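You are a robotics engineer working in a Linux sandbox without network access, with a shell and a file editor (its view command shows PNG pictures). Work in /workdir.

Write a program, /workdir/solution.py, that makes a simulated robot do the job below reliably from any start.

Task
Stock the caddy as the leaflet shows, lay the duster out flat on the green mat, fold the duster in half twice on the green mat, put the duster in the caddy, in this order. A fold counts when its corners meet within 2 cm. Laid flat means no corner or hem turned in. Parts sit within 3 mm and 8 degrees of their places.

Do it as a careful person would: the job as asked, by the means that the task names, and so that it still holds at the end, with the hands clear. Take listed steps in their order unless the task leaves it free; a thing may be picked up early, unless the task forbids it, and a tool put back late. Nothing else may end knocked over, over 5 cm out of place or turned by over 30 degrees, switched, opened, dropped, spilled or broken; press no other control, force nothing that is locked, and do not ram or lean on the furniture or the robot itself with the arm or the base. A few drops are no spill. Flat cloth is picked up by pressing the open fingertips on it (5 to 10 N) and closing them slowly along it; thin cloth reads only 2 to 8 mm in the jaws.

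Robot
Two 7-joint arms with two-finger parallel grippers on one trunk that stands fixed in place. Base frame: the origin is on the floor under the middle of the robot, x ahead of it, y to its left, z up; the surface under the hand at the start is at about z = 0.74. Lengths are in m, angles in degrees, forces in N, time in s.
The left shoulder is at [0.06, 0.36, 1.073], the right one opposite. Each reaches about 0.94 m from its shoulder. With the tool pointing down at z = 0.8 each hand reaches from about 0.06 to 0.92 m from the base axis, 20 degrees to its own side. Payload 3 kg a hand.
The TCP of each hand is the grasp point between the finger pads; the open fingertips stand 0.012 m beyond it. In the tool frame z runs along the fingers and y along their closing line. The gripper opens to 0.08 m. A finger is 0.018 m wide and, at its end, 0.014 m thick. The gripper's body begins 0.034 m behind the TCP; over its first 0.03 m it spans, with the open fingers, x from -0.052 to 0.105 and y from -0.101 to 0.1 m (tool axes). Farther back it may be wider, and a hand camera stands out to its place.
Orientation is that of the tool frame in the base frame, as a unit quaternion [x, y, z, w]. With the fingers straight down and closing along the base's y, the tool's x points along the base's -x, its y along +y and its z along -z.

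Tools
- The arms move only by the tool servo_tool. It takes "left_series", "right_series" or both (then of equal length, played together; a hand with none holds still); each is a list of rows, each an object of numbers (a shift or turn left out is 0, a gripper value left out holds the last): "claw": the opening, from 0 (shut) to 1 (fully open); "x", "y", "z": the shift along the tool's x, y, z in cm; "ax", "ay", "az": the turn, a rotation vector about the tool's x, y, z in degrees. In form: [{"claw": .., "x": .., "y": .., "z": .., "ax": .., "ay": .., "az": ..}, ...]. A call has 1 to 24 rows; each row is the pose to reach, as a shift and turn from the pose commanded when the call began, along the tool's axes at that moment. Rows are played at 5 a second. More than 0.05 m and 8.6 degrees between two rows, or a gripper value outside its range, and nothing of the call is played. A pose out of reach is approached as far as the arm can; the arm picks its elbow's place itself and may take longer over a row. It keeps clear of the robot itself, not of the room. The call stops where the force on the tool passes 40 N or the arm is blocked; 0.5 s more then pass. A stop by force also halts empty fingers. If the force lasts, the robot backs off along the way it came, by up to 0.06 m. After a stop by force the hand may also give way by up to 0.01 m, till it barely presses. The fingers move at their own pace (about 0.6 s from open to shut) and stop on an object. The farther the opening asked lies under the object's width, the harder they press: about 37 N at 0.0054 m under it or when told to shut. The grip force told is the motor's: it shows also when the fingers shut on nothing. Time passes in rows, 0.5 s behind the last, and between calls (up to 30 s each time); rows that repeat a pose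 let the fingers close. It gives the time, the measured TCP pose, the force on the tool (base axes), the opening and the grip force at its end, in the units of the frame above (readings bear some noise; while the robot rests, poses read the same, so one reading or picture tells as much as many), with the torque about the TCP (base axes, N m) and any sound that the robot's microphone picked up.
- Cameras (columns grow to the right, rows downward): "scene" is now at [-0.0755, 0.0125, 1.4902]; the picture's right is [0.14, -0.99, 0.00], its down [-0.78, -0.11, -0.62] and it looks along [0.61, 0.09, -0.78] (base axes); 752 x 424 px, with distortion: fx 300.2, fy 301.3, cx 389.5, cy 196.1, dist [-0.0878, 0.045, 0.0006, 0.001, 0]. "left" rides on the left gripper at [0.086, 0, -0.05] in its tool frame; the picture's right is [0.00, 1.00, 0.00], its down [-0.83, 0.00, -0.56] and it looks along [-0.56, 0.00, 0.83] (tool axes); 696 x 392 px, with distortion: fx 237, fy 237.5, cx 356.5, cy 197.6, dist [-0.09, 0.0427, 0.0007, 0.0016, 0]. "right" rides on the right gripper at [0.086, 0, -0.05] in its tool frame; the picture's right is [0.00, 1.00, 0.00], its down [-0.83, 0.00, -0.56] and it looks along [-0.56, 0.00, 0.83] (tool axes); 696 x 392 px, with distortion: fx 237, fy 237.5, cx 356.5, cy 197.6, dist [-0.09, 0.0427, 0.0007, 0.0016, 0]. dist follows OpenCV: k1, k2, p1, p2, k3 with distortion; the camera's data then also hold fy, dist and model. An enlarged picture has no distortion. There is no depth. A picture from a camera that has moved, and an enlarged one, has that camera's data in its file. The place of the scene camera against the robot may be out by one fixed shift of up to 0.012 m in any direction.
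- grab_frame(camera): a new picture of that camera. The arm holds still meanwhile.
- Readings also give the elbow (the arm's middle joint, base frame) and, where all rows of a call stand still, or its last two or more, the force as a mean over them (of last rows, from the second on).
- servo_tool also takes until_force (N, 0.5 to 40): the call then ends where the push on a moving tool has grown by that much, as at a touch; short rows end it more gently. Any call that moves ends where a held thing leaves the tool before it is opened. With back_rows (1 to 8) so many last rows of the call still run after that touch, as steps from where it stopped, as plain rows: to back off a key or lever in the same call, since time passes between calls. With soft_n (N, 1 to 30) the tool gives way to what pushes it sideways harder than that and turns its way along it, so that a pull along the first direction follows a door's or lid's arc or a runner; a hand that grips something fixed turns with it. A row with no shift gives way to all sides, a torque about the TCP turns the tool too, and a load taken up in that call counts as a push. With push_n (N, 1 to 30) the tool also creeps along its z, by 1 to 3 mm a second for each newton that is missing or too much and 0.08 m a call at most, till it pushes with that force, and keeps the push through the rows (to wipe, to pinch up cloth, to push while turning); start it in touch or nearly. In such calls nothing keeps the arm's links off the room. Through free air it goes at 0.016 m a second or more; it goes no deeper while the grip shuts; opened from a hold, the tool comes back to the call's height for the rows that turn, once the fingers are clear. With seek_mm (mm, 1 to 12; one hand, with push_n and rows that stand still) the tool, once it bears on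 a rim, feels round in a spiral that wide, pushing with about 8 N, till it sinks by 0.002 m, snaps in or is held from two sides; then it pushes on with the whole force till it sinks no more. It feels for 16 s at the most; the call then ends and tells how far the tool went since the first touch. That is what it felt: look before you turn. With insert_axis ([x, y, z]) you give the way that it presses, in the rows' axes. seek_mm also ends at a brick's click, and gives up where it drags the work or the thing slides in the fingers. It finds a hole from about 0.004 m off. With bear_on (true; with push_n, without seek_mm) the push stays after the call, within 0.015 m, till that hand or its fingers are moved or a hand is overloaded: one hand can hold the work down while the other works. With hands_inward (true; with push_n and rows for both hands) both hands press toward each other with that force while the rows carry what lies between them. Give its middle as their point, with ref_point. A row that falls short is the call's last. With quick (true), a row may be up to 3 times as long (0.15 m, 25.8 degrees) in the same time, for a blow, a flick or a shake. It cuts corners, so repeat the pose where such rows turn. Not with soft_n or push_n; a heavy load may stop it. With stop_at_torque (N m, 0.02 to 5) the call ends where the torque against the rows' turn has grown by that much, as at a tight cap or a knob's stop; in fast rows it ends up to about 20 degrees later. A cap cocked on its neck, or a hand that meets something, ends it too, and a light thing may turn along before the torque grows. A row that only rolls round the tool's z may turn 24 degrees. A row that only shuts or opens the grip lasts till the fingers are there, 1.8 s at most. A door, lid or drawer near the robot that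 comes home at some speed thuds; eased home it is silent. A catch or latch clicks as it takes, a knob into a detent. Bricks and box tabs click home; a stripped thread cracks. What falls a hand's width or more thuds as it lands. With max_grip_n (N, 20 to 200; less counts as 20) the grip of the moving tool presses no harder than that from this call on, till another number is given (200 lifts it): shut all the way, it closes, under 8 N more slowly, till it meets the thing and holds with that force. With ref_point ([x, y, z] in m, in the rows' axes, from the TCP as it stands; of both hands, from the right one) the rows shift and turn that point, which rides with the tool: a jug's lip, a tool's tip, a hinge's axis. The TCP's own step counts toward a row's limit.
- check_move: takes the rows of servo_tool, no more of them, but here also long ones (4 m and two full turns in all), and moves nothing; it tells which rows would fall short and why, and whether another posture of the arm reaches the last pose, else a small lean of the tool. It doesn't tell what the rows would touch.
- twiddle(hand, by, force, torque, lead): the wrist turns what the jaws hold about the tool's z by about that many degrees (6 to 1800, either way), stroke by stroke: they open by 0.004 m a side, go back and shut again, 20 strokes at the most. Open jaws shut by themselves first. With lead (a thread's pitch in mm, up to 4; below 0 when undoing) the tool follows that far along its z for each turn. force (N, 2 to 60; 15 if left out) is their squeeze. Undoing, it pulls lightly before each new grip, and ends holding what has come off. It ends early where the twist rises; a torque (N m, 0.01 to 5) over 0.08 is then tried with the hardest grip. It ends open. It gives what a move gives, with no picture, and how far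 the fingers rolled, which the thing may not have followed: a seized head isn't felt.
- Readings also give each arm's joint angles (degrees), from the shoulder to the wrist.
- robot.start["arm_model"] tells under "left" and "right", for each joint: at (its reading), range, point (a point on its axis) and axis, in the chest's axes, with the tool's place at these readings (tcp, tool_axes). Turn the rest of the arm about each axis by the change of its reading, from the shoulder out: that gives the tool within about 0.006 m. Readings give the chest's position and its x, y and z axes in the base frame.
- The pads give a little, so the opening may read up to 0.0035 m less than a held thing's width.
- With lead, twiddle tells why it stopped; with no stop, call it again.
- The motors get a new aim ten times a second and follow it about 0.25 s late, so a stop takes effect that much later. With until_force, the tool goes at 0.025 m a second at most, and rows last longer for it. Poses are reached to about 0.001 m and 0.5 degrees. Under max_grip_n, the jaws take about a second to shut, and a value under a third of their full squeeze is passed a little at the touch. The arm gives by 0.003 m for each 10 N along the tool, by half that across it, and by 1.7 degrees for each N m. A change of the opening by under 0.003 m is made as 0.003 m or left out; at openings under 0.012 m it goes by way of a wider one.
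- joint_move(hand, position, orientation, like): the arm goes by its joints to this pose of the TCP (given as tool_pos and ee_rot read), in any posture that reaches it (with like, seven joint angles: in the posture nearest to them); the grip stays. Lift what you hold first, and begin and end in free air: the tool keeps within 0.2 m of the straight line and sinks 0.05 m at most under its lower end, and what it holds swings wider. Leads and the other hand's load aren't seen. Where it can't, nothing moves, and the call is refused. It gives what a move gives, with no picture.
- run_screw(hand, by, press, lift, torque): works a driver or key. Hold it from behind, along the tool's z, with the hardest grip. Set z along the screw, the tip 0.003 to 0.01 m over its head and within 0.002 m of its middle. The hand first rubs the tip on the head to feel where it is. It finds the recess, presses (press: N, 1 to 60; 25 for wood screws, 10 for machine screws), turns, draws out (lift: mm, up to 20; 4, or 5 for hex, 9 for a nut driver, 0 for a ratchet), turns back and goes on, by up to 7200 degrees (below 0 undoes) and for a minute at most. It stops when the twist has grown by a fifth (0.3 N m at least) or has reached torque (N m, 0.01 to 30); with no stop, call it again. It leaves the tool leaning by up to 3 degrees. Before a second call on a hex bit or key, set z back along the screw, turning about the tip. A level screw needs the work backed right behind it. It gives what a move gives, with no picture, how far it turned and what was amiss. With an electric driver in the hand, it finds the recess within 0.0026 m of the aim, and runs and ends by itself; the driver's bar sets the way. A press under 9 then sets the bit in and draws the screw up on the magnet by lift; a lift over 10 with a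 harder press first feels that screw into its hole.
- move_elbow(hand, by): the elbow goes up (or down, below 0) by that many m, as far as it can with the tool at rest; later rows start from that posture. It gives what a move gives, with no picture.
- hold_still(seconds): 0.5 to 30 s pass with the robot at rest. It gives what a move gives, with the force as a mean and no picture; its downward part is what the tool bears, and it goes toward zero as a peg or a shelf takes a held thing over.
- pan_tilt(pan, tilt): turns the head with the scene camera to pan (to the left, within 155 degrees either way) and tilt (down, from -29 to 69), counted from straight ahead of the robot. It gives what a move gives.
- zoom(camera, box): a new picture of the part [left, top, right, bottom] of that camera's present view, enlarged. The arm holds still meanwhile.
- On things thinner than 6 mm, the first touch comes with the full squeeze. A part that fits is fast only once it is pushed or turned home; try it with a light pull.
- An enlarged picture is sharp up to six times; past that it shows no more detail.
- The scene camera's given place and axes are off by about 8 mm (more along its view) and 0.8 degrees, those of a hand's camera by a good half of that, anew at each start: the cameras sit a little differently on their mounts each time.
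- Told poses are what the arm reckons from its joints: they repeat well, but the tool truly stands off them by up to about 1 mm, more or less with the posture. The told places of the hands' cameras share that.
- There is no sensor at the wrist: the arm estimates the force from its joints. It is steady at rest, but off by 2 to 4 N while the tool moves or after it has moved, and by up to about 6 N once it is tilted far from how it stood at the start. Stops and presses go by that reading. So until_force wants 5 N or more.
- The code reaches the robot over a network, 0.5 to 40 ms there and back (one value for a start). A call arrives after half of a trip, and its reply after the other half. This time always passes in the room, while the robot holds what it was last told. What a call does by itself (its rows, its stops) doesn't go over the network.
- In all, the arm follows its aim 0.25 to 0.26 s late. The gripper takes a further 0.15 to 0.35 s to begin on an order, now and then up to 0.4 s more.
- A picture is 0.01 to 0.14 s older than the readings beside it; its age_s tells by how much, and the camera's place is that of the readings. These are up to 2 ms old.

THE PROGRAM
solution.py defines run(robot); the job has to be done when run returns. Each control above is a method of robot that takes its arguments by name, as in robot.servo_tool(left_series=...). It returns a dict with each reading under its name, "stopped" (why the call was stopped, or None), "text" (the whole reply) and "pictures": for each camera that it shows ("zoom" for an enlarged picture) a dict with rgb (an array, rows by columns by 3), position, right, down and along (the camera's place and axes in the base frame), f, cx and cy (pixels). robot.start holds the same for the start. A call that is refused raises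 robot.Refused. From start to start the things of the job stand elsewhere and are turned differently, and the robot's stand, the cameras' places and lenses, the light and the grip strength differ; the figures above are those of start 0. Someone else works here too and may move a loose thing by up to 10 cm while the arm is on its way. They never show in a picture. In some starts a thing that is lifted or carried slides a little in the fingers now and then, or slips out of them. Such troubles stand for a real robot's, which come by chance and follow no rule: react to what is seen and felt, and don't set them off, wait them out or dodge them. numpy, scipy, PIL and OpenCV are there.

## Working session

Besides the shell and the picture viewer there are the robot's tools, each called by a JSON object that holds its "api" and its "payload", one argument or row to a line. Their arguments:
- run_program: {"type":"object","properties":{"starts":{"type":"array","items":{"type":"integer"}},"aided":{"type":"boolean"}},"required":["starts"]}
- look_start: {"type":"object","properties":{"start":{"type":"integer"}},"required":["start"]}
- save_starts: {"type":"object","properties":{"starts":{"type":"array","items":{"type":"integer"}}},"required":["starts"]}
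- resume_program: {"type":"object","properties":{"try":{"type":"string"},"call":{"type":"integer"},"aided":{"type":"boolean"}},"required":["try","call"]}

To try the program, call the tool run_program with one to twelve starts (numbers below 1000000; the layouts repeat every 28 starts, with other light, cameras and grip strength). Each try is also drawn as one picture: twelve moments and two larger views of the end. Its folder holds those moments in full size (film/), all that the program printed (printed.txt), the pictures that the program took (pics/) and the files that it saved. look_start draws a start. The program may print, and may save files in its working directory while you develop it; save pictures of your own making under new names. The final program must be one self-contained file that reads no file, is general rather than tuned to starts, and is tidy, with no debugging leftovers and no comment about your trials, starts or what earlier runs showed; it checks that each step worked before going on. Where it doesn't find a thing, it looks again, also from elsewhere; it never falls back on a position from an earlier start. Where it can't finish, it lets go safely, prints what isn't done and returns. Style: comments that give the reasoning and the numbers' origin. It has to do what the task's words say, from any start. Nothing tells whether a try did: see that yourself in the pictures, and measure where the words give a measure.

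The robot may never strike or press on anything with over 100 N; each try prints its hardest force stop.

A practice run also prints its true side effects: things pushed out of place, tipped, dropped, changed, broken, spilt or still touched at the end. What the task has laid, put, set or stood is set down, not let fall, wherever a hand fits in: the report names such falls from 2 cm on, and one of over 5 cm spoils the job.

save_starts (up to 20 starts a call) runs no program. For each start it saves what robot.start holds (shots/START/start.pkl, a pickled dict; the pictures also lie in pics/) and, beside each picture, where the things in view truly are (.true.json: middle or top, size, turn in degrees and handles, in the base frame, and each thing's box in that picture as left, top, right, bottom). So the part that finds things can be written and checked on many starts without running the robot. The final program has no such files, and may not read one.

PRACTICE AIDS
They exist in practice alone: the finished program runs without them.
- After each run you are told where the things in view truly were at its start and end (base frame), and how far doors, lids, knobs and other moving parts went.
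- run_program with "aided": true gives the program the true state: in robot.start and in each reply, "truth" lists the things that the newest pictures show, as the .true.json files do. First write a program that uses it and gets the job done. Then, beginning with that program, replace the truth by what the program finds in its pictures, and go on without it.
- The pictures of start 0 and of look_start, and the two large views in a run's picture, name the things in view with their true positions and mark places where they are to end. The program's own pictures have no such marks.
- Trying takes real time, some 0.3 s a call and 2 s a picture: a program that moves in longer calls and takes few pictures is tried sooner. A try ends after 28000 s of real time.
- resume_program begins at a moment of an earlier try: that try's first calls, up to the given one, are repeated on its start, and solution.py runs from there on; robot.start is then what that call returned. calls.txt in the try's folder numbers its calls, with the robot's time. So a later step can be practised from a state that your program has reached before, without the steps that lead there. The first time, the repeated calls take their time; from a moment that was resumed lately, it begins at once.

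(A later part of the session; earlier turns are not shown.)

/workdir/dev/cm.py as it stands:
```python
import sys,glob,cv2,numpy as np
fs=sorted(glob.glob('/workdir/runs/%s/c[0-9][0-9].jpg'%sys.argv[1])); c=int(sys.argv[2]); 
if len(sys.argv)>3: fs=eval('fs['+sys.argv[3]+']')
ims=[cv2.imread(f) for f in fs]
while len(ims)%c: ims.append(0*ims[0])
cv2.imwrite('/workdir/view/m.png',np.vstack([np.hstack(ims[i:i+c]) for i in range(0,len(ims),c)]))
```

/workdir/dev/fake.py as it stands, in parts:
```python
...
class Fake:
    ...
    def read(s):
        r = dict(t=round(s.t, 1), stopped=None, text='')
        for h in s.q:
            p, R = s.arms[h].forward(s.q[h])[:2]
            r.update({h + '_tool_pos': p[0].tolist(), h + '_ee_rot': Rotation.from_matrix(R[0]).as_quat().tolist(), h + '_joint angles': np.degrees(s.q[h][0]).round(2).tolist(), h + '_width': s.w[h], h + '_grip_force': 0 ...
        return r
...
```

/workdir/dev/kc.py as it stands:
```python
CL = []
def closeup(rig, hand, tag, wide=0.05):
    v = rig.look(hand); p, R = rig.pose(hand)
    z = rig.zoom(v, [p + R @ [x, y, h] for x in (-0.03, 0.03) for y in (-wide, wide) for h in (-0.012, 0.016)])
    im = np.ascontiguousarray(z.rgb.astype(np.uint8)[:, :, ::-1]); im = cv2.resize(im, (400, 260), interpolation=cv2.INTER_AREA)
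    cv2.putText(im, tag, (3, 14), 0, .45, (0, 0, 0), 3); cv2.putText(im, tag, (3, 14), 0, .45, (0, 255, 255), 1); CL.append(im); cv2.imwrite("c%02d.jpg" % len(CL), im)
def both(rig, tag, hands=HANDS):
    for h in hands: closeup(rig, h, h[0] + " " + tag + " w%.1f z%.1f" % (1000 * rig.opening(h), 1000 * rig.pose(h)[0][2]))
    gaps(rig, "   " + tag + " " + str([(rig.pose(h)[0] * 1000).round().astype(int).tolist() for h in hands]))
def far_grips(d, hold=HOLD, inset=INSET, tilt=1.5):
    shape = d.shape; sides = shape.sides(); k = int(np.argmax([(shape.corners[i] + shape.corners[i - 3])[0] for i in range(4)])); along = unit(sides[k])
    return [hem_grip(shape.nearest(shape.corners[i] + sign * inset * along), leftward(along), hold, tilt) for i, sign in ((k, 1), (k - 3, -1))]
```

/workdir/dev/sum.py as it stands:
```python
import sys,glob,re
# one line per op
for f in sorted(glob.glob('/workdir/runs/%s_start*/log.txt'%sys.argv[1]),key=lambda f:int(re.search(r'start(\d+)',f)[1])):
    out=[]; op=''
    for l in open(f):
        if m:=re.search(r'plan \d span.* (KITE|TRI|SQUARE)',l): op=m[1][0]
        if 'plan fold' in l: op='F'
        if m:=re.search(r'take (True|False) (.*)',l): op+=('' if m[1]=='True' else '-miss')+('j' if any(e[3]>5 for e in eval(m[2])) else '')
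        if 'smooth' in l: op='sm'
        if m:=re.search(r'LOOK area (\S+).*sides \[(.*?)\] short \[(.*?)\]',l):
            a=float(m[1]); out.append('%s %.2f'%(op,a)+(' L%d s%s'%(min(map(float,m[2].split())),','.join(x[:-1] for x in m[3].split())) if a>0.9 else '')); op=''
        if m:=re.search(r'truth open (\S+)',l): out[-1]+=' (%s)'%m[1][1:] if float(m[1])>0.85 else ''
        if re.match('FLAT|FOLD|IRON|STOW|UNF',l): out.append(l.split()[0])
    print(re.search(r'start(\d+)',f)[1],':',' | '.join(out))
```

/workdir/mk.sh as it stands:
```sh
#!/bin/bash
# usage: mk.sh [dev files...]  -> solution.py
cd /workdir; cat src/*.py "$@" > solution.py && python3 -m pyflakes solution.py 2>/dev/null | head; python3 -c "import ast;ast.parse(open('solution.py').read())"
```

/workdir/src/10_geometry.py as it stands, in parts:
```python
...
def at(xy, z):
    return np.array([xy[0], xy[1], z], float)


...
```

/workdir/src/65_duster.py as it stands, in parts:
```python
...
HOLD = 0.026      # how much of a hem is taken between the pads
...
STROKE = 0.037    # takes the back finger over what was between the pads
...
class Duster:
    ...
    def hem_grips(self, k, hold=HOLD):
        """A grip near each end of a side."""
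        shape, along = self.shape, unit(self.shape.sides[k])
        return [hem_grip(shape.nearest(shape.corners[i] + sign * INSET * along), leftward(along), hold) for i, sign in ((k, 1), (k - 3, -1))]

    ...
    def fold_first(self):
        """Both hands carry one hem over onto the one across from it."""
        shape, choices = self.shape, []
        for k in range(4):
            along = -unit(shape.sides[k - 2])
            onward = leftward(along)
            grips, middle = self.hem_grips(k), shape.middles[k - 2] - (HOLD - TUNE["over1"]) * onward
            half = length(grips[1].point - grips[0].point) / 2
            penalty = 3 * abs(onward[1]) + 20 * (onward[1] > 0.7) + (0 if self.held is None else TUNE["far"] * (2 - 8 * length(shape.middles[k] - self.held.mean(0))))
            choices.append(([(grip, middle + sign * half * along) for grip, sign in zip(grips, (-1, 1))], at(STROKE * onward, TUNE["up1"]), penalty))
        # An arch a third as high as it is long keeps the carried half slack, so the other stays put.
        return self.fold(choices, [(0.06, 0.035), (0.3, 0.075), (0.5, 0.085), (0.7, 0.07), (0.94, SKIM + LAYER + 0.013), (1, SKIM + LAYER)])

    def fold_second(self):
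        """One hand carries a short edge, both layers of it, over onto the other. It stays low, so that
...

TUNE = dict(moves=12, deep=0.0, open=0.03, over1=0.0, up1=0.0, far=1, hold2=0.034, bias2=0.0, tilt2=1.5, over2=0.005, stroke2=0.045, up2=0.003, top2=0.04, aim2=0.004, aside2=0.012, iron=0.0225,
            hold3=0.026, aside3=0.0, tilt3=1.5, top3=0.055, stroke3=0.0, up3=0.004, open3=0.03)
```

```bash
cd /workdir && python3 - <<'E'
import re
p='src/65_duster.py'; s=open(p).read()
s=s.replace('grips, middle = self.hem_grips(k), shape.middles[k - 2] - (HOLD - TUNE["over1"]) * onward','grips, middle = self.hem_grips(k, TUNE["hold1"]), shape.middles[k - 2] - (TUNE["hold1"] - TUNE["over1"]) * onward')
s=s.replace('at(STROKE * onward, TUNE["up1"]), penalty))','at(TUNE["stroke1"] * onward, TUNE["up1"]), penalty))')
s=s.replace('TUNE = dict(moves=12,','TUNE = dict(moves=12, hold1=0.038, stroke1=0.05,')
open(p,'w').write(s)
E
cat > dev/variants.txt <<'E'
033_start14|TUNE.update(hold1=0.038, stroke1=0.05); d.fold_first() and d.fold_second()
033_start14|TUNE.update(hold1=0.046, stroke1=0.058, hold2=0.042, stroke2=0.052); d.fold_first() and d.fold_second()
E
ls runs/033_start14 runs/032_start14 | head -40; head -12 runs/034_start14/log.txt | cut -c1-200; head -12 runs/048_start20/log.txt | cut -c1-200; head -3 runs/048_start20/calls.txt; tail -3 runs/048_start20/calls.txt
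```

```text
runs/032_start14:
calls.txt
film
film.png
log.txt
pics
printed.txt
setup.pkl
solution.py
t01.jpg
t02.jpg
t03.jpg
t04.jpg
t05.jpg
t06.jpg
views.pkl

runs/033_start14:
c01.jpg
c02.jpg
c03.jpg
c04.jpg
c05.jpg
c06.jpg
c07.jpg
c08.jpg
c09.jpg
c10.jpg
c11.jpg
c12.jpg
calls.txt
film
film.png
log.txt
pics
printed.txt
setup.pkl
solution.py
t01.jpg
t02.jpg
 300.2 call 4 LOOK area 1.017 mid [ 6. 10.] sides [249. 249. 243. 248.] short [ 3.  9. 13.  7.] real 117
        truth open 0.97 top 0.017 [[-102, 148, 10], [-138, -95, 9], [108, -128, 3], [134, 113, 17]] gaps [245, 347, 248, 238, 342, 243]
   3 press before [[94, 83, 19]] open 0.97 top 0.017 [[-102, 148, 10], [-138, -95, 9], [108, -128, 3], [134, 113, 17]] gaps [245, 347, 248, 238, 342, 243]
[-1.3024 -0.8966  7.2   ]
   down [[129, 110, 15]] open 0.97 top 0.014 [[-102, 148, 10], [-138, -95, 9], [108, -128, 3], [149, 117, 2]] gaps [245, 347, 248, 252, 356, 249]
   up [[129, 109, 37]] open 0.97 top 0.014 [[-102, 148, 10], [-138, -95, 9], [108, -128, 3], [143, 116, 13]] gaps [245, 347, 248, 246, 351, 247]
   later [[130, 109, 37]] open 0.97 top 0.014 [[-102, 148, 10], [-138, -95, 9], [108, -128, 3], [143, 116, 13]] gaps [245, 347, 248, 246, 351, 247]
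   0 long before [[-73, 108, 19]] open 0.97 top 0.014 [[-102, 148, 10], [-138, -95, 9], [108, -128, 3], [143, 116, 13]] gaps [245, 347, 248, 246, 351, 247]
[1.2011 0.3968 3.1   ]
   down [[-98, 144, 15]] open 0.98 top 0.013 [[-102, 151, 2], [-138, -95, 9], [108, -128, 3], [143, 116, 13]] gaps [248, 349, 248, 247, 351, 247]
   up [[-98, 144, 37]] open 0.98 top 0.013 [[-102, 151, 4], [-138, -95, 9], [108, -128, 3], [143, 116, 13]] gaps [248, 349, 248, 247, 351, 247]
   later [[-98, 144, 37]] open 0.98 top 0.013 [[-102, 151, 4], [-138, -95, 9], [108, -128, 3], [143, 116, 13]] gaps [248, 349, 248, 247, 351, 247]
VARIANT 0 047_start20|test_lay(d, zr=0.04, flat=0, opening=0.06, stroke=0.05, zs=0.035); test_lay(d, zr=0.03, opening=0.05, stroke=0.045, zs=0.025)
 331.2 call 4 LOOK area 0.600 mid [ 39. -90.] sides [162. 194. 374. 184.] short [43.  9. 15. 45.] real 477
        truth open 0.59 top 0.031 [[82, -105, 3], [-132, -129, 3], [74, -182, 3], [177, 22, 1]] gaps [215, 77, 212, 158, 343, 228]
cost [8.5359]
        pinch right True w 1.6 z 15.4 F [ 1. -0.  3.] open 34
   call 13 servo_tool | stopped in row 4 (left hand): the force on the tool changed by as much as was asked; the commanded pose now lies on the row's line, as far along as th [('left', [168.0, 7.0, 24
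        pinch left False w 0.0 z 21.2 F [-0. -2.  2.] open 34
        let go span 0.142 [('right', 1.8, [108.0, -122.0, 16.0]), ('left', 0.0, [152.0, 13.0, 21.0])]
 363.1 call 18 take False [('right', [109.0, -123.0], 'slide', 29.9), ('left', [152.0, 13.0], 'slide', 30.1)]
 372.3 call 23 LOOK area 0.571 mid [ 35. -90.] sides [272. 258. 406.  13.] short [40.  4. 50. 30.] real 534
        truth open 0.56 top 0.030 [[81, -105, 3], [-131, -129, 3], [63, -181, 4], [176, 11, 1]] gaps [213, 78, 200, 149, 337, 222]
cost [8.1116]
1 6.2 s servo_tool
2 7.7 s servo_tool
3 10.4 s joint_move
163 419.0 s servo_tool
164 419.0 s grab_frame
165 419.1 s zoom
```

```bash
cd /workdir && rm -rf ctr/* && ./mk.sh dev/dbg.py dev/k0.py dev/kc.py dev/k10.py
```

```text
(no output)
```

{"api": "resume_program", "payload": {
  "try": "033_start14",
  "call": 143,
  "aided": true
}}

```text
start 14: the program ran to its end; ended at 390 s after 42 calls; force stops 0; side effects: none; picture: runs/051_start14/film.png
truly, at the start (base frame, m): graphite tube middle [0.66, 0.592, 0.767], turned -173.0 degrees; brass slide middle [0.458, 0.623, 0.77], turned -165.0 degrees; fret oil bottle middle [0.521, 0.616, 0.777], turned 9.0 degrees; string wax stick middle [0.66, 0.635, 0.774], turned -116.0 degrees; guitar polish bottle middle [0.664, 0.446, 0.785], turned -166.0 degrees; soundhole humidifier middle [0.707, 0.603, 0.777], turned 29.0 degrees; duster middle [0.775, 0.093, 0.754], its own corners [[0.725, 0.155, 0.741], [0.673, 0.104, 0.752], [0.881, 0.059, 0.741], [0.804, 0.184, 0.742]], 36% lying open; green mat top [0.487, 0.167, 0.742], turned 90.0 degrees; caddy top [0.472, 0.473, 0.746], turned 90.0 degrees; thumb nut middle [0.635, -0.21, 0.886], turned -90.0 degrees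; burnt valve middle [0.635, -0.172, 0.829], turned -90.0 degrees; retainer bar middle [0.635, -0.21, 0.874], turned -90.0 degrees; burnt valve middle [0.635, -0.248, 0.829], turned -90.0 degrees; pickup cover middle [0.467, 0.818, 0.751], turned -90.0 degrees; amplifier chassis middle [0.67, -0.21, 0.815], turned -90.0 degrees
truly, at the end (base frame, m): graphite tube middle [0.66, 0.592, 0.767], turned -173.0 degrees; brass slide middle [0.458, 0.623, 0.77], turned -165.0 degrees; fret oil bottle middle [0.521, 0.616, 0.777], turned 9.0 degrees; string wax stick middle [0.66, 0.635, 0.774], turned -116.0 degrees; guitar polish bottle middle [0.664, 0.446, 0.785], turned -166.0 degrees; soundhole humidifier middle [0.707, 0.603, 0.777], turned 29.0 degrees; duster middle [0.573, 0.242, 0.75], its own corners [[0.614, 0.3, 0.751], [0.636, 0.279, 0.763], [0.63, 0.289, 0.773], [0.625, 0.292, 0.745]], 22% lying open; green mat top [0.487, 0.167, 0.742], turned 90.0 degrees; caddy top [0.472, 0.473, 0.746], turned 90.0 degrees; small pickup ring middle [0.537, -0.7, 0.757], turned 0.0 degrees; caddy middle [0.497, 0.473, 0.755], turned -90.0 degrees; parts board middle [0.617, -0.7, 0.749], turned -90.0 degrees
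variant 0
```

{"api": "resume_program", "payload": {
  "try": "033_start14",
  "call": 143,
  "aided": true
}}

```text
start 14: the program ran to its end; ended at 404 s after 42 calls; force stops 0; side effects: none; picture: runs/052_start14/film.png
truly, at the start (base frame, m): graphite tube middle [0.66, 0.592, 0.767], turned -173.0 degrees; brass slide middle [0.458, 0.623, 0.77], turned -165.0 degrees; fret oil bottle middle [0.521, 0.616, 0.777], turned 9.0 degrees; string wax stick middle [0.66, 0.635, 0.774], turned -116.0 degrees; guitar polish bottle middle [0.664, 0.446, 0.785], turned -166.0 degrees; soundhole humidifier middle [0.707, 0.603, 0.777], turned 29.0 degrees; duster middle [0.775, 0.093, 0.754], its own corners [[0.725, 0.155, 0.741], [0.673, 0.104, 0.752], [0.881, 0.059, 0.741], [0.804, 0.184, 0.742]], 36% lying open; green mat top [0.487, 0.167, 0.742], turned 90.0 degrees; caddy top [0.472, 0.473, 0.746], turned 90.0 degrees; thumb nut middle [0.635, -0.21, 0.886], turned -90.0 degrees; burnt valve middle [0.635, -0.172, 0.829], turned -90.0 degrees; retainer bar middle [0.635, -0.21, 0.874], turned -90.0 degrees; burnt valve middle [0.635, -0.248, 0.829], turned -90.0 degrees; pickup cover middle [0.467, 0.818, 0.751], turned -90.0 degrees; amplifier chassis middle [0.67, -0.21, 0.815], turned -90.0 degrees
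truly, at the end (base frame, m): graphite tube middle [0.66, 0.592, 0.767], turned -173.0 degrees; brass slide middle [0.458, 0.623, 0.77], turned -165.0 degrees; fret oil bottle middle [0.521, 0.616, 0.777], turned 9.0 degrees; string wax stick middle [0.66, 0.635, 0.774], turned -116.0 degrees; guitar polish bottle middle [0.664, 0.446, 0.785], turned -166.0 degrees; soundhole humidifier middle [0.707, 0.603, 0.777], turned 29.0 degrees; duster middle [0.571, 0.231, 0.752], its own corners [[0.595, 0.299, 0.75], [0.629, 0.216, 0.752], [0.588, 0.244, 0.768], [0.623, 0.268, 0.754]], 20% lying open; green mat top [0.487, 0.167, 0.742], turned 90.0 degrees; caddy top [0.472, 0.473, 0.746], turned 90.0 degrees; small pickup ring middle [0.537, -0.7, 0.757], turned 0.0 degrees; caddy middle [0.497, 0.473, 0.755], turned -90.0 degrees; parts board middle [0.617, -0.7, 0.749], turned -90.0 degrees
variant 1
```

```bash
cd /workdir; cat runs/051_start14/log.txt runs/052_start14/log.txt | cut -c1-200; python3 dev/zv.py 400 0: 051_start14 052_start14
```

```text
VARIANT 0 033_start14|TUNE.update(hold1=0.038, stroke1=0.05); d.fold_first() and d.fold_second()
 304.4 call 6 LOOK area 1.019 mid [ 6. 10.] sides [261. 258. 246. 249.] short [ 6.  7. 12.  2.] real 10
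        truth open 0.97 top 0.017 [[-102, 148, 10], [-138, -95, 9], [108, -128, 3], [134, 113, 17]] gaps [245, 347, 248, 238, 342, 243]
        plan fold cost 1.7 [('left', [-82.0, 123.0], [108.0, 101.0]), ('right', [-122.0, -75.0], [80.0, -99.0])]
        pinch left True w 2.4 z 16.1 F [1. 1. 2.] open 46
        pinch right True w 2.2 z 15.2 F [4. 1. 2.] open 46
 333.6 call 18 take True [('left', [-60.0, 118.0], 'slide', 2.4), ('right', [-100.0, -80.0], 'slide', 2.2)]
        let go span 0.203 [('left', 2.4, [108.0, 102.0, 21.0]), ('right', 2.2, [79.0, -99.0, 19.0])]
 360.8 call 28 LOOK area 0.449 mid [71.  4.] sides [124. 256.  96. 255.] short [6. 9. 4. 1.] real 96
        truth open 0.44 top 0.023 [[121, 124, 17], [104, -116, 5], [106, -124, 3], [138, 122, 6]] gaps [240, 248, 8, 20, 241, 248]
        plan fold cost 6.1 [('left', [54.0, -106.0], [92.0, 104.0])]
        pinch left True w 2.2 z 15.8 F [2. 1. 3.] open 42
 379.4 call 35 take True [('left', [57.0, -85.0], 'slide', 2.2)]
        let go  [('left', 2.2, [92.0, 104.0, 24.0])]
 389.9 call 42 LOOK area 0.233 mid [86. 76.] sides [117. 123. 126. 117.] short [ 4.  2. 10.  2.] real 153
        truth open 0.22 top 0.035 [[127, 132, 11], [149, 110, 23], [143, 120, 33], [138, 123, 5]] gaps [32, 29, 15, 14, 24, 28]
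real 153
VARIANT 1 033_start14|TUNE.update(hold1=0.046, stroke1=0.058, hold2=0.042, stroke2=0.052); d.fold_first() and d.fold_second()
 304.4 call 6 LOOK area 1.019 mid [ 6. 10.] sides [261. 258. 246. 249.] short [ 6.  7. 12.  2.] real 11
        truth open 0.97 top 0.017 [[-102, 148, 10], [-138, -95, 9], [108, -128, 3], [134, 113, 17]] gaps [245, 347, 248, 238, 342, 243]
        plan fold cost 1.7 [('left', [-78.0, 122.0], [100.0, 102.0]), ('right', [-118.0, -76.0], [72.0, -98.0])]
        pinch left True w 2.9 z 15.9 F [ 0. -1.  3.] open 54
        pinch right True w 2.9 z 15.1 F [1. 2. 1.] open 54
 343.6 call 18 take True [('left', [-52.0, 117.0], 'slide', 2.9), ('right', [-92.0, -82.0], 'slide', 2.9)]
        let go span 0.204 [('left', 2.9, [100.0, 103.0, 20.0]), ('right', 2.7, [71.0, -99.0, 19.0])]
 364.8 call 28 LOOK area 0.428 mid [68.  1.] sides [ 99. 271. 107. 256.] short [ 6.  8. 11.  1.] real 111
        truth open 0.41 top 0.022 [[111, 127, 12], [78, -114, 18], [80, -138, 3], [139, 104, 13]] gaps [243, 266, 28, 35, 227, 250]
        plan fold cost 1.3 [('left', [44.0, -113.0], [90.0, 92.0])]
        pinch left True w 2.4 z 15.8 F [2. 1. 2.] open 50
 388.7 call 35 take True [('left', [49.0, -89.0], 'slide', 2.4)]
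        let go  [('left', 2.4, [90.0, 92.0, 24.0])]
 403.6 call 42 LOOK area 0.205 mid [82. 69.] sides [109. 126. 113. 112.] short [ 1.  7. 14.  3.] real 209
        truth open 0.2 top 0.035 [[108, 131, 10], [141, 47, 12], [101, 76, 28], [136, 99, 14]] gaps [89, 58, 52, 41, 52, 44]
real 209
```

View /workdir/view/m.png

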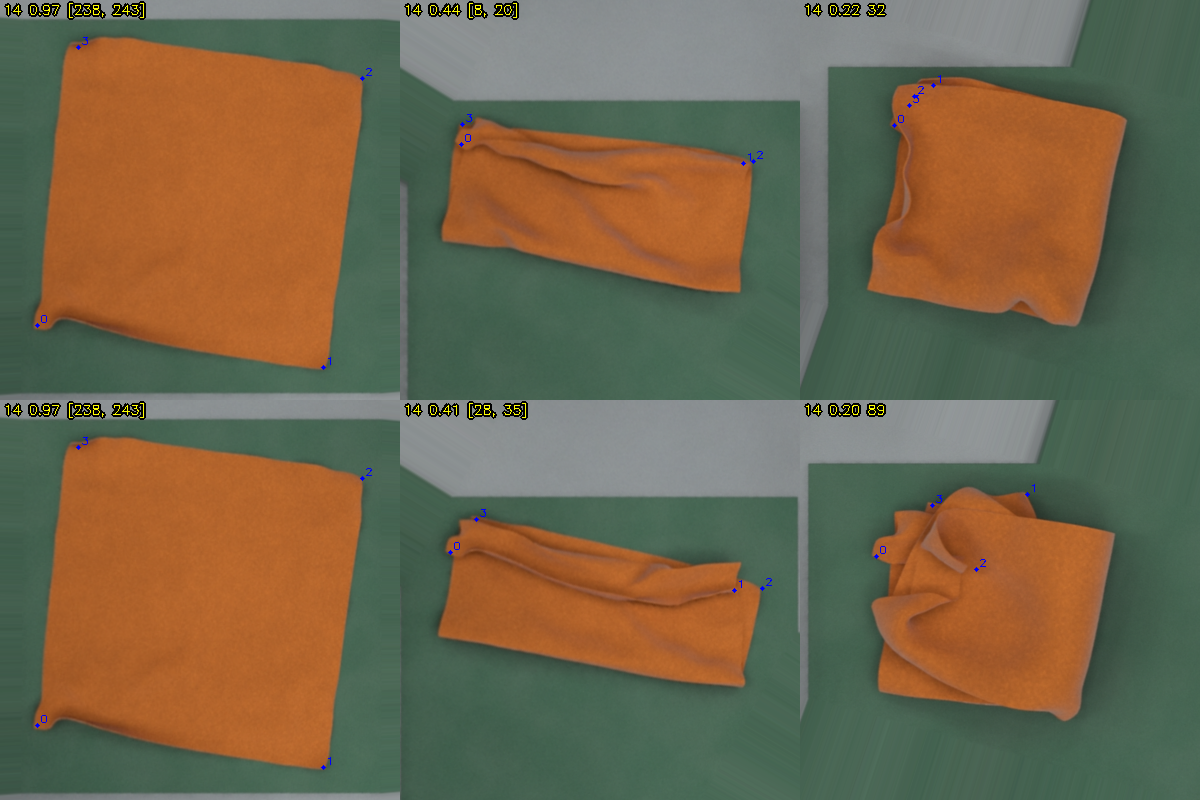

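```bash
cd /workdir && cat runs/034_start14/log.txt | cut -c1-170; tail -40 runs/034_start14/solution.py; cat runs/050_start20/log.txt | cut -c1-200
```

```text
 300.2 call 4 LOOK area 1.017 mid [ 6. 10.] sides [249. 249. 243. 248.] short [ 3.  9. 13.  7.] real 117
        truth open 0.97 top 0.017 [[-102, 148, 10], [-138, -95, 9], [108, -128, 3], [134, 113, 17]] gaps [245, 347, 248, 238, 342, 243]
   3 press before [[94, 83, 19]] open 0.97 top 0.017 [[-102, 148, 10], [-138, -95, 9], [108, -128, 3], [134, 113, 17]] gaps [245, 347, 248, 238, 342, 243]
[-1.3024 -0.8966  7.2   ]
   down [[129, 110, 15]] open 0.97 top 0.014 [[-102, 148, 10], [-138, -95, 9], [108, -128, 3], [149, 117, 2]] gaps [245, 347, 248, 252, 356, 249]
   up [[129, 109, 37]] open 0.97 top 0.014 [[-102, 148, 10], [-138, -95, 9], [108, -128, 3], [143, 116, 13]] gaps [245, 347, 248, 246, 351, 247]
   later [[130, 109, 37]] open 0.97 top 0.014 [[-102, 148, 10], [-138, -95, 9], [108, -128, 3], [143, 116, 13]] gaps [245, 347, 248, 246, 351, 247]
   0 long before [[-73, 108, 19]] open 0.97 top 0.014 [[-102, 148, 10], [-138, -95, 9], [108, -128, 3], [143, 116, 13]] gaps [245, 347, 248, 246, 351, 247]
[1.2011 0.3968 3.1   ]
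   down [[-98, 144, 15]] open 0.98 top 0.013 [[-102, 151, 2], [-138, -95, 9], [108, -128, 3], [143, 116, 13]] gaps [248, 349, 248, 247, 351, 247]
   up [[-98, 144, 37]] open 0.98 top 0.013 [[-102, 151, 4], [-138, -95, 9], [108, -128, 3], [143, 116, 13]] gaps [248, 349, 248, 247, 351, 247]
   later [[-98, 144, 37]] open 0.98 top 0.013 [[-102, 151, 4], [-138, -95, 9], [108, -128, 3], [143, 116, 13]] gaps [248, 349, 248, 247, 351, 247]
   1 rub before [[-98, -65, 19]] open 0.98 top 0.013 [[-102, 151, 4], [-138, -95, 9], [108, -128, 3], [143, 116, 13]] gaps [248, 349, 248, 247, 351, 247]
[ 0.7995 -0.2021  0.5   ]
   down [[-154, -107, 16]] open 0.99 top 0.013 [[-123, 138, 6], [-165, -115, 3], [86, -144, 3], [122, 100, 13]] gaps [256, 351, 252, 248, 357, 246]
   up [[-154, -107, 39]] open 0.98 top 0.013 [[-122, 138, 7], [-162, -113, 10], [86, -144, 3], [122, 100, 13]] gaps [254, 351, 250, 247, 354, 246]
   later [[-154, -107, 39]] open 0.98 top 0.013 [[-122, 138, 7], [-162, -113, 10], [86, -144, 3], [122, 100, 13]] gaps [254, 351, 250, 247, 354, 246]
   3 rub before [[82, 71, 19]] open 0.98 top 0.013 [[-122, 138, 7], [-162, -113, 10], [86, -144, 3], [122, 100, 13]] gaps [254, 351, 250, 247, 354, 246]
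[ 1.9976 -0.9053 -1.1   ]
   down [[138, 112, 16]] open 0.98 top 0.014 [[-106, 150, 7], [-142, -100, 10], [101, -130, 3], [149, 119, 2]] gaps [252, 348, 244, 256, 364, 254]
   up [[138, 111, 40]] open 0.98 top 0.014 [[-106, 150, 7], [-142, -100, 10], [101, -130, 3], [142, 117, 14]] gaps [252, 348, 244, 250, 357, 251]
   later [[138, 111, 39]] open 0.98 top 0.014 [[-106, 150, 7], [-142, -100, 10], [101, -130, 3], [142, 117, 14]] gaps [252, 348, 244, 250, 357, 251]
 400.9 call 72 LOOK area 1.041 mid [2. 9.] sides [245. 255. 254. 255.] short [ 2. 15.  3.  6.] real 305
        truth open 0.98 top 0.014 [[-106, 150, 7], [-142, -100, 10], [101, -130, 3], [142, 117, 14]] gaps [252, 348, 244, 250, 357, 251]
real 305
    d = pickle.load(open("/workdir/runs/%s/setup.pkl" % run, "rb")); r = robot.hold_still(seconds=0.5)
    class Wrap:
        def __getattr__(s, n): return getattr(robot, n)
    w = Wrap(); w.start = dict(r, arm_model=d["start"]["arm_model"]); rig = Rig(w); rig.n = 1
    rig.set_frame(d["origin"], d["axes"]); rig.mounts, rig.greys = d["mounts"], d["greys"]; keep_out(rig)
    s = Stocking(rig, d["hand"]); s.seated = list(PARTS); s.set_caddy(Caddy(*d["caddy"])); rig.solids["unseen"] = block([0.15, 0.47], [0.2, 0.56], 0.1)
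    rig.solids["leaflet"] = Solid(**d["leaflet"]); pickle.dump(d, open("setup.pkl", "wb"))
    return rig, s
CL = []
def closeup(rig, hand, tag, wide=0.05):
    v = rig.look(hand); p, R = rig.pose(hand)
    z = rig.zoom(v, [p + R @ [x, y, h] for x in (-0.03, 0.03) for y in (-wide, wide) for h in (-0.012, 0.016)])
    im = np.ascontiguousarray(z.rgb.astype(np.uint8)[:, :, ::-1]); im = cv2.resize(im, (400, 260), interpolation=cv2.INTER_AREA)
    cv2.putText(im, tag, (3, 14), 0, .45, (0, 0, 0), 3); cv2.putText(im, tag, (3, 14), 0, .45, (0, 255, 255), 1); CL.append(im); cv2.imwrite("c%02d.jpg" % len(CL), im)
def both(rig, tag, hands=HANDS):
    for h in hands: closeup(rig, h, h[0] + " " + tag + " w%.1f z%.1f" % (1000 * rig.opening(h), 1000 * rig.pose(h)[0][2]))
    gaps(rig, "   " + tag + " " + str([(rig.pose(h)[0] * 1000).round().astype(int).tolist() for h in hands]))
def far_grips(d, hold=HOLD, inset=INSET, tilt=1.5):
    shape = d.shape; sides = shape.sides(); k = int(np.argmax([(shape.corners[i] + shape.corners[i - 3])[0] for i in range(4)])); along = unit(sides[k])
    return [hem_grip(shape.nearest(shape.corners[i] + sign * inset * along), leftward(along), hold, tilt) for i, sign in ((k, 1), (k - 3, -1))]
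def run(robot):
    try:
        rig, s = cloth_resume(robot, "032_start14"); d = Duster(rig, s); d.look([0, 0]); K = LAST["K"]
        for k, kind in ((3, "press"), (0, "long"), (1, "rub"), (3, "rub")):
            K = corners(rig); out = unit(K[k, :2] - K[:, :2].mean(0)); c = K[k, :2]
            g = Grip(c - 0.05 * out, -out, 0.0)
            cost, picks = d.rate([[stations(g, [(c + 0.02 * out, SKIM, 0)])]]); hand, path, q = picks[0][0]; R = path[0][1]
            rig.travel(hand, (at(g.point, 0.07), R), q, opening=0.0); rig.glide({hand: [(at(g.point, SKIM + 0.002), R)]}, 0.05)
            both(rig, "%d %s before" % (k, kind), [hand])
            if kind == "rub":
                rig.glide({hand: [(at(g.point, 0.0155), R)]}, 0.02); rig.glide({hand: [(at(c + 0.02 * out, 0.0155), R)]}, 0.03); log(rig.force(hand))
            else:
                rig.glide({hand: [(at(c - 0.006 * out, SKIM), R)]}, 0.04); rig.glide({hand: [(at(c - 0.006 * out, 0.0125), R)]}, 0.01, rest=2); log(rig.force(hand))
                if kind == "long": rig.call("hold_still", seconds=8)
            both(rig, "down", [hand])
            p = rig.pose(hand)[0]; rig.glide({hand: [(at(p, 0.04), R)]}, 0.03); both(rig, "up", [hand])
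            rig.call("hold_still", seconds=3); both(rig, "later", [hand]); rig.glide({hand: [(at(p, 0.12), R)]}, 0.1)
        d.look([0, 0])
    except Unfinished as e: log("UNFINISHED", e); print(e)
    finally: dump(); log("real %.0f" % (time.time() - T0))
VARIANT 2 047_start20|test_lay(d, zr=0.035, flat=0, hold=0.038, opening=0.06, stroke=0.06, zs=0.03); test_lay(d, zr=0.0185, hold=0.038, stroke=0.05)
 331.1 call 4 LOOK area 0.599 mid [ 39. -90.] sides [163. 194. 373. 183.] short [43.  9. 15. 45.] real 7
        truth open 0.59 top 0.031 [[82, -105, 3], [-132, -129, 3], [74, -182, 3], [177, 22, 1]] gaps [215, 77, 212, 158, 343, 228]
cost [8.5029]
        pinch right True w 2.0 z 15.2 F [1. 1. 3.] open 46
        pinch left True w 2.2 z 15.7 F [ 1. -1.  5.] open 46
 359.6 call 15 take True [('right', [97.0, -121.0], 'slide', 2.0), ('left', [140.0, 17.0], 'slide', 2.2)]
        held open 0.83 top 0.041 [[134, 129, 6], [175, -121, 6], [-31, -130, 4], [-62, 78, 39]] gaps [253, 307, 206, 205, 311, 213]
        open open 0.92 top 0.032 [[134, 129, 6], [175, -121, 6], [-58, -142, 14], [-89, 78, 32]] gaps [253, 332, 234, 230, 331, 222]
 383.0 call 28 LOOK area 0.978 mid [ 36. -14.] sides [248. 256. 254. 233.] short [4. 4. 5. 8.] real 78
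        truth open 0.93 top 0.017 [[134, 129, 6], [175, -121, 6], [-58, -142, 14], [-103, 86, 8]] gaps [253, 332, 234, 240, 346, 232]
cost [4.0662]
        pinch right True w 2.2 z 15.5 F [ 0. -0.  4.] open 46
        pinch left True w 2.2 z 15.6 F [ 1. -1.  6.] open 46
 414.1 call 39 take True [('right', [136.0, -104.0], 'slide', 2.2), ('left', [102.0, 101.0], 'slide', 2.2)]
        held open 0.88 top 0.030 [[-72, 134, 16], [-64, -111, 20], [145, -116, 3], [143, 137, 11]] gaps [245, 331, 209, 215, 323, 253]
        open open 0.95 top 0.035 [[-69, 126, 31], [-75, -107, 35], [145, -116, 3], [143, 138, 11]] gaps [233, 324, 222, 213, 328, 254]
 445.3 call 54 LOOK area 1.032 mid [21.  8.] sides [253. 256. 254. 255.] short [1. 6. 1. 4.] real 193
        truth open 0.99 top 0.015 [[-102, 135, 14], [-104, -117, 12], [145, -116, 3], [143, 138, 11]] gaps [252, 352, 249, 245, 355, 254]
real 193
```

```bash
cd /workdir && python3 dev/cm.py 050_start20 2; python3 dev/sum.py 047; python3 -c "import mujoco" ; pip list 2>/dev/null | head -40
```

```text
0 :  0.33 | K-missj 0.33 | K-missj 0.33 | K 0.58 | T 0.52 | S 0.96 L234 s8,4,12,14 (.91) | S 0.97 L239 s5,7,3,7 (.93) | Sj 0.93 L229 s9,3,3,1 (.89) | S 0.99 L244 s0,1,1,11 (.94) | sm 1.00 L242 s1,1,2,16 (.95) | Sj 0.93 L228 s5,3,1,1 (.89) | Sj 0.99 L241 s3,2,2,19 (.95) | Sj 0.46 | T 0.54 | UNFINISHED
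1 :  0.32 | K 0.44 | Tj 0.55 | S 1.01 L235 s1,16,4,7 (.96) | S 0.99 L242 s18,2,10,6 (.95) | Sj 1.01 L242 s5,21,1,5 (.95) | S 1.00 L242 s17,0,11,1 (.96) | Sj 1.02 L245 s3,20,3,5 (.97) | S 1.00 L243 s12,1,10,5 (.95) | Sj 1.02 L243 s5,20,0,4 (.96) | S 1.01 L243 s12,0,12,5 (.96) | S 1.02 L244 s5,17,0,4 (.97) | S 1.00 L243 s10,1,11,5 (.96) | UNFINISHED
2 :  0.29 | K 0.47 | T 0.55 | S 0.98 L236 s7,0,3,6 (.93) | Sj 1.01 L249 s1,6,4,2 (.96) | S 0.98 L243 s4,1,1,1 (.94) | S 0.99 L241 s0,4,3,2 (.94) | S 0.99 L242 s2,3,2,1 (.94) | S 0.99 L242 s1,4,2,0 (.94) | Sj 0.99 L242 s1,2,1,0 (.95) | Sj 0.99 L241 s0,4,3,1 (.94) | S 0.99 L242 s1,1,2,1 (.95) | Sj 0.98 L238 s0,1,3,2 (.94) | UNFINISHED
4 :  0.35 | K 0.38 | T 0.53 | S 0.93 L227 s2,4,18,16 (.88) | Sj 0.89 | S 1.00 L245 s15,0,3,6 (.96) | sm 1.01 L246 s16,0,3,7 (.96) | S 0.39 | S 0.39 | S 0.31 | Kj 0.45 | Sj 0.65 | S-missj 0.64 | S-missj 0.67 | UNFINISHED
5 :  0.34 | K 0.37 | T 0.43 | S 0.76 | S 0.97 L233 s3,3,9,4 (.92) | S 0.97 L239 s7,3,3,6 (.92) | S 0.98 L242 s3,1,9,0 (.94) | Sj 1.00 L246 s4,3,1,6 (.95) | Sj 1.00 L244 s3,3,13,2 (.95) | sm 1.01 L242 s3,1,6,2 (.96) | Sj 0.97 L231 s5,10,4,12 (.91) | Sj 1.00 L243 s4,1,13,4 (.96) | S 0.92 L216 s8,0,9,10 (.87) | S 0.99 L240 s10,4,1,3 (.93) | UNFINISHED
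7 :  0.34 | K 0.46 | S 0.34 | S 0.62 | K 0.55 | Tj 0.51 | S 1.02 L250 s2,2,11,4 (.96) | sm 1.02 L249 s2,1,6,3 (.96) | FLAT | F 0.51 | FOLD1 | F 0.27 | FOLD2 |  0.29 | IRON | j 0.29 | STOWED
9 :  0.34 | Kj 0.53 | T 0.53 | S 0.99 L241 s1,9,2,3 (.94) | S 1.01 L247 s5,1,2,1 (.96) | FLAT | F 0.50 | FOLD1 | F 0.27 | FOLD2 |  0.27 | IRON |  0.27 | STOWED
11 :  0.35 | K 0.62 | T-missj 0.62 | T 0.57 | Sj 1.01 L250 s2,15,2,13 (.96) | sm 1.02 L251 s1,10,2,10 (.97) | S 1.01 L248 s2,2,7,2 (.96) | FLAT | F 0.48 | FOLD1 | F 0.26 | FOLD2 |  0.27 | IRON |  0.27 | STOWED
14 :  0.38 | K 0.55 | T-missj 0.56 | T 0.54 | S 0.99 L243 s1,0,7,9 (.94) | S 1.02 L249 s8,1,5,3 (.96) | FLAT | Fj 0.50 | FOLD1 | F 0.25 | FOLD2 |  0.27 | IRON | j 0.28 | STOWED
15 :  0.30 | K 0.42 | S 0.99 L243 s12,5,19,13 (.93) | Sj 1.01 L250 s1,8,18,8 (.94) | sm 1.01 L250 s1,8,19,7 (.94) | Sj 1.02 L248 s5,2,13,5 (.97) | sm 1.02 L248 s5,2,13,6 (.97) | S 1.02 L251 s2,7,11,14 (.96) | sm 1.03 L252 s3,7,11,12 (.97) | Sj 1.02 L243 s5,3,10,2 (.97) | sm 1.02 L243 s5,3,6,2 (.97) | S 0.98 L237 s8,3,7,1 (.93) | S 1.00 L248 s1,11,10,12 (.93) | sm 1.00 L248 s2,5,9,11 (.93) | S 0.96 L238 s1,5,6,6 (.91) | S 1.02 L252 s1,6,7,11 (.96) | sm 1.02 L253 s0,6,7,11 (.96) | S 0.98 L238 s1,3,8,2 (.94) | S 1.01 L253 s2,5,9,13 (.95) | UNFINISHED
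20 :  0.34 | K 0.54 | T 0.54 | S 1.02 L244 s2,5,0,7 (.97) | Sj 1.04 L254 s1,3,8,0 (.98) | S 1.04 L255 s2,3,1,7 (.98) | FLAT | F 0.52 | FOLD1 | F 0.27 | FOLD2 |  0.27 | IRON | j 0.28 | STOWED
23 :  0.30 | K 0.53 | Tj 0.51 | S-missj 0.49 | S 0.95 L222 s7,2,7,4 (.91) | Sj 1.01 L248 s2,8,2,0 (.95) | S 1.02 L247 s5,0,8,3 (.96) | Sj 1.03 L252 s2,9,8,7 (.97) | S 1.05 L252 s2,0,6,2 (.98) | Sj 1.03 L253 s0,2,5,12 (.98) | sm 1.03 L252 s2,3,5,2 (.99) | FLAT | F 0.52 | FOLD1 | F 0.25 | FOLD2 |  0.25 | IRON |  0.28 | STOWED
```

View /workdir/view/m.png

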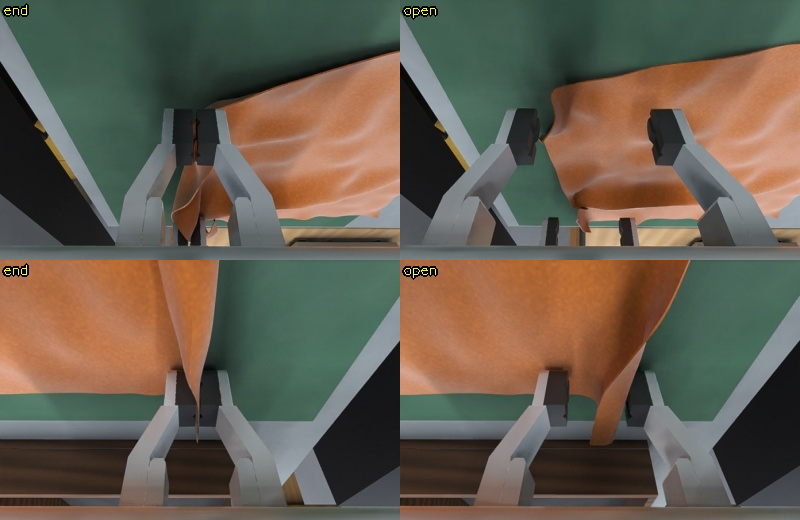

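```bash
cd /workdir && ls runs/*/c01.jpg; python3 dev/cm.py 033_start14 4; grep -v "tips\|plan" runs/033_start14/log.txt | cut -c1-200 | tail -32; tail -25 runs/033_start14/solution.py
```

```text
runs/030_start19/c01.jpg
runs/033_start14/c01.jpg
runs/034_start14/c01.jpg
runs/038_start14/c01.jpg
runs/039_start14/c01.jpg
runs/040_start14/c01.jpg
runs/041_start14/c01.jpg
runs/042_start14/c01.jpg
runs/043_start14/c01.jpg
runs/044_start14/c01.jpg
runs/045_start14/c01.jpg
runs/046_start14/c01.jpg
runs/049_start20/c01.jpg
runs/050_start20/c01.jpg
 240.2 call 4 LOOK area 0.984 mid [-12.   8.] sides [247. 248. 229. 245.] short [10.  6.  9. 14.] real 634
        truth open 0.93 top 0.017 [[126, 104, 17], [83, -137, 4], [-155, -81, 11], [-89, 143, 3]] gaps [244, 335, 244, 218, 329, 233]
        pinch right True w 1.6 z 15.1 F [ 1. -0.  1.] open 28
        pinch left True w 1.8 z 15.5 F [1. 0. 3.] open 28
 272.4 call 15 take True [('right', [64.0, -118.0], 'slide', 1.6), ('left', [108.0, 95.0], 'slide', 1.8)]
   pinched [[108, 96, 15], [64, -117, 15]] open 0.88 top 0.016 [[110, 104, 13], [60, -135, 12], [-155, -81, 11], [-89, 143, 3]] gaps [243, 322, 221, 203, 316, 233]
   high [[193, 80, 310], [148, -135, 310]] open 0.09 top 0.310 [[195, 87, 307], [145, -153, 307], [124, -134, 60], [210, 87, 71]] gaps [244, 339, 248, 236, 342, 237]
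   low [[-80, 139, 18], [-126, -78, 17]] open 0.92 top 0.017 [[-78, 147, 15], [-129, -96, 14], [108, -128, 3], [134, 113, 17]] gaps [248, 332, 239, 214, 335, 243]
   open [[-80, 139, 18], [-125, -78, 17]] open 0.95 top 0.020 [[-91, 146, 20], [-138, -95, 9], [108, -128, 3], [134, 113, 17]] gaps [245, 339, 248, 227, 342, 243]
   stroked [[-105, 143, 17], [-150, -71, 18]] open 0.97 top 0.017 [[-104, 147, 3], [-138, -95, 8], [108, -128, 3], [134, 113, 17]] gaps [244, 347, 248, 240, 342, 243]
   risen [[-105, 143, 38], [-150, -71, 37]] open 0.97 top 0.017 [[-102, 148, 10], [-138, -95, 9], [108, -128, 3], [134, 113, 17]] gaps [245, 347, 248, 238, 342, 243]
 297.9 call 51 LOOK area 1.019 mid [ 6. 10.] sides [249. 249. 243. 249.] short [ 3.  9. 13.  7.] real 815
        truth open 0.97 top 0.017 [[-102, 148, 10], [-138, -95, 9], [108, -128, 3], [134, 113, 17]] gaps [245, 347, 248, 238, 342, 243]
        pinch right False w 0.6 z 15.1 F [1. 1. 2.] open 28
        let go span 0.220 [('right', 0.6, [94.0, -109.0, 15.0]), ('left', 27.8, [134.0, 106.0, 33.0])]
 330.7 call 62 take False [('right', [94.0, -109.0], 'slide', 29.6), ('left', [121.0, 108.0], 'slide', 30.9)]
 340.8 call 67 LOOK area 0.979 mid [ 1. 13.] sides [225. 250. 245. 250.] short [ 4. 29. 11.  5.] real 901
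        truth open 0.93 top 0.017 [[-102, 148, 10], [-137, -95, 9], [85, -130, 3], [135, 109, 17]] gaps [245, 335, 224, 240, 339, 245]
real 901
    im = np.ascontiguousarray(z.rgb.astype(np.uint8)[:, :, ::-1]); im = cv2.resize(im, (400, 260), interpolation=cv2.INTER_AREA)
    cv2.putText(im, tag, (3, 14), 0, .45, (0, 0, 0), 3); cv2.putText(im, tag, (3, 14), 0, .45, (0, 255, 255), 1); CL.append(im); cv2.imwrite("c%02d.jpg" % len(CL), im)
def both(rig, tag, hands=HANDS):
    for h in hands: closeup(rig, h, h[0] + " " + tag + " w%.1f z%.1f" % (1000 * rig.opening(h), 1000 * rig.pose(h)[0][2]))
    gaps(rig, "   " + tag + " " + str([(rig.pose(h)[0] * 1000).round().astype(int).tolist() for h in hands]))
def far_grips(d, hold=HOLD, inset=INSET, tilt=1.5):
    shape = d.shape; sides = shape.sides(); k = int(np.argmax([(shape.corners[i] + shape.corners[i - 3])[0] for i in range(4)])); along = unit(sides[k])
    return [hem_grip(shape.nearest(shape.corners[i] + sign * inset * along), leftward(along), hold, tilt) for i, sign in ((k, 1), (k - 3, -1))]
def run(robot):
    try:
        rig, s = cloth_resume(robot, "032_start14"); d = Duster(rig, s); d.look([0, 0])
        for trial in range(2):
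            grips = far_grips(d); cost, place, hands = d.plan_lay(grips, SQUARE, HEM_SPAN + 0.002)
            if not d.take(grips, hands): d.look([0, 0]); continue
            both(rig, "pinched")
            st = lambda a, b: {h: path[a:b] for h, path, _ in hands}
            rig.glide(st(1, 4), 0.15, ease=4, rest=4); rig.glide(st(4, 5), 0.012, ease=1, until_force=5); both(rig, "high")
            rig.glide(st(5, -1), 0.11, ease=3); both(rig, "low")
            rig.set_opening(HANDS, 0.03 if trial == 0 else 0.013); both(rig, "open")
            rig.glide(st(-1, None), 0.06, ease=1); both(rig, "stroked")
            rig.glide({h: [(rig.pose(h)[0] + 0.02 * UP, rig.pose(h)[1])] for h in HANDS}, 0.06, ease=1); both(rig, "risen")
            rig.glide({h: [(rig.pose(h)[0] + 0.08 * UP, rig.pose(h)[1])] for h in HANDS}, 0.15, ease=1)
            d.look([0, 0])
    except Unfinished as e: log("UNFINISHED", e); print(e)
    finally: dump(); log("real %.0f" % (time.time() - T0))
```

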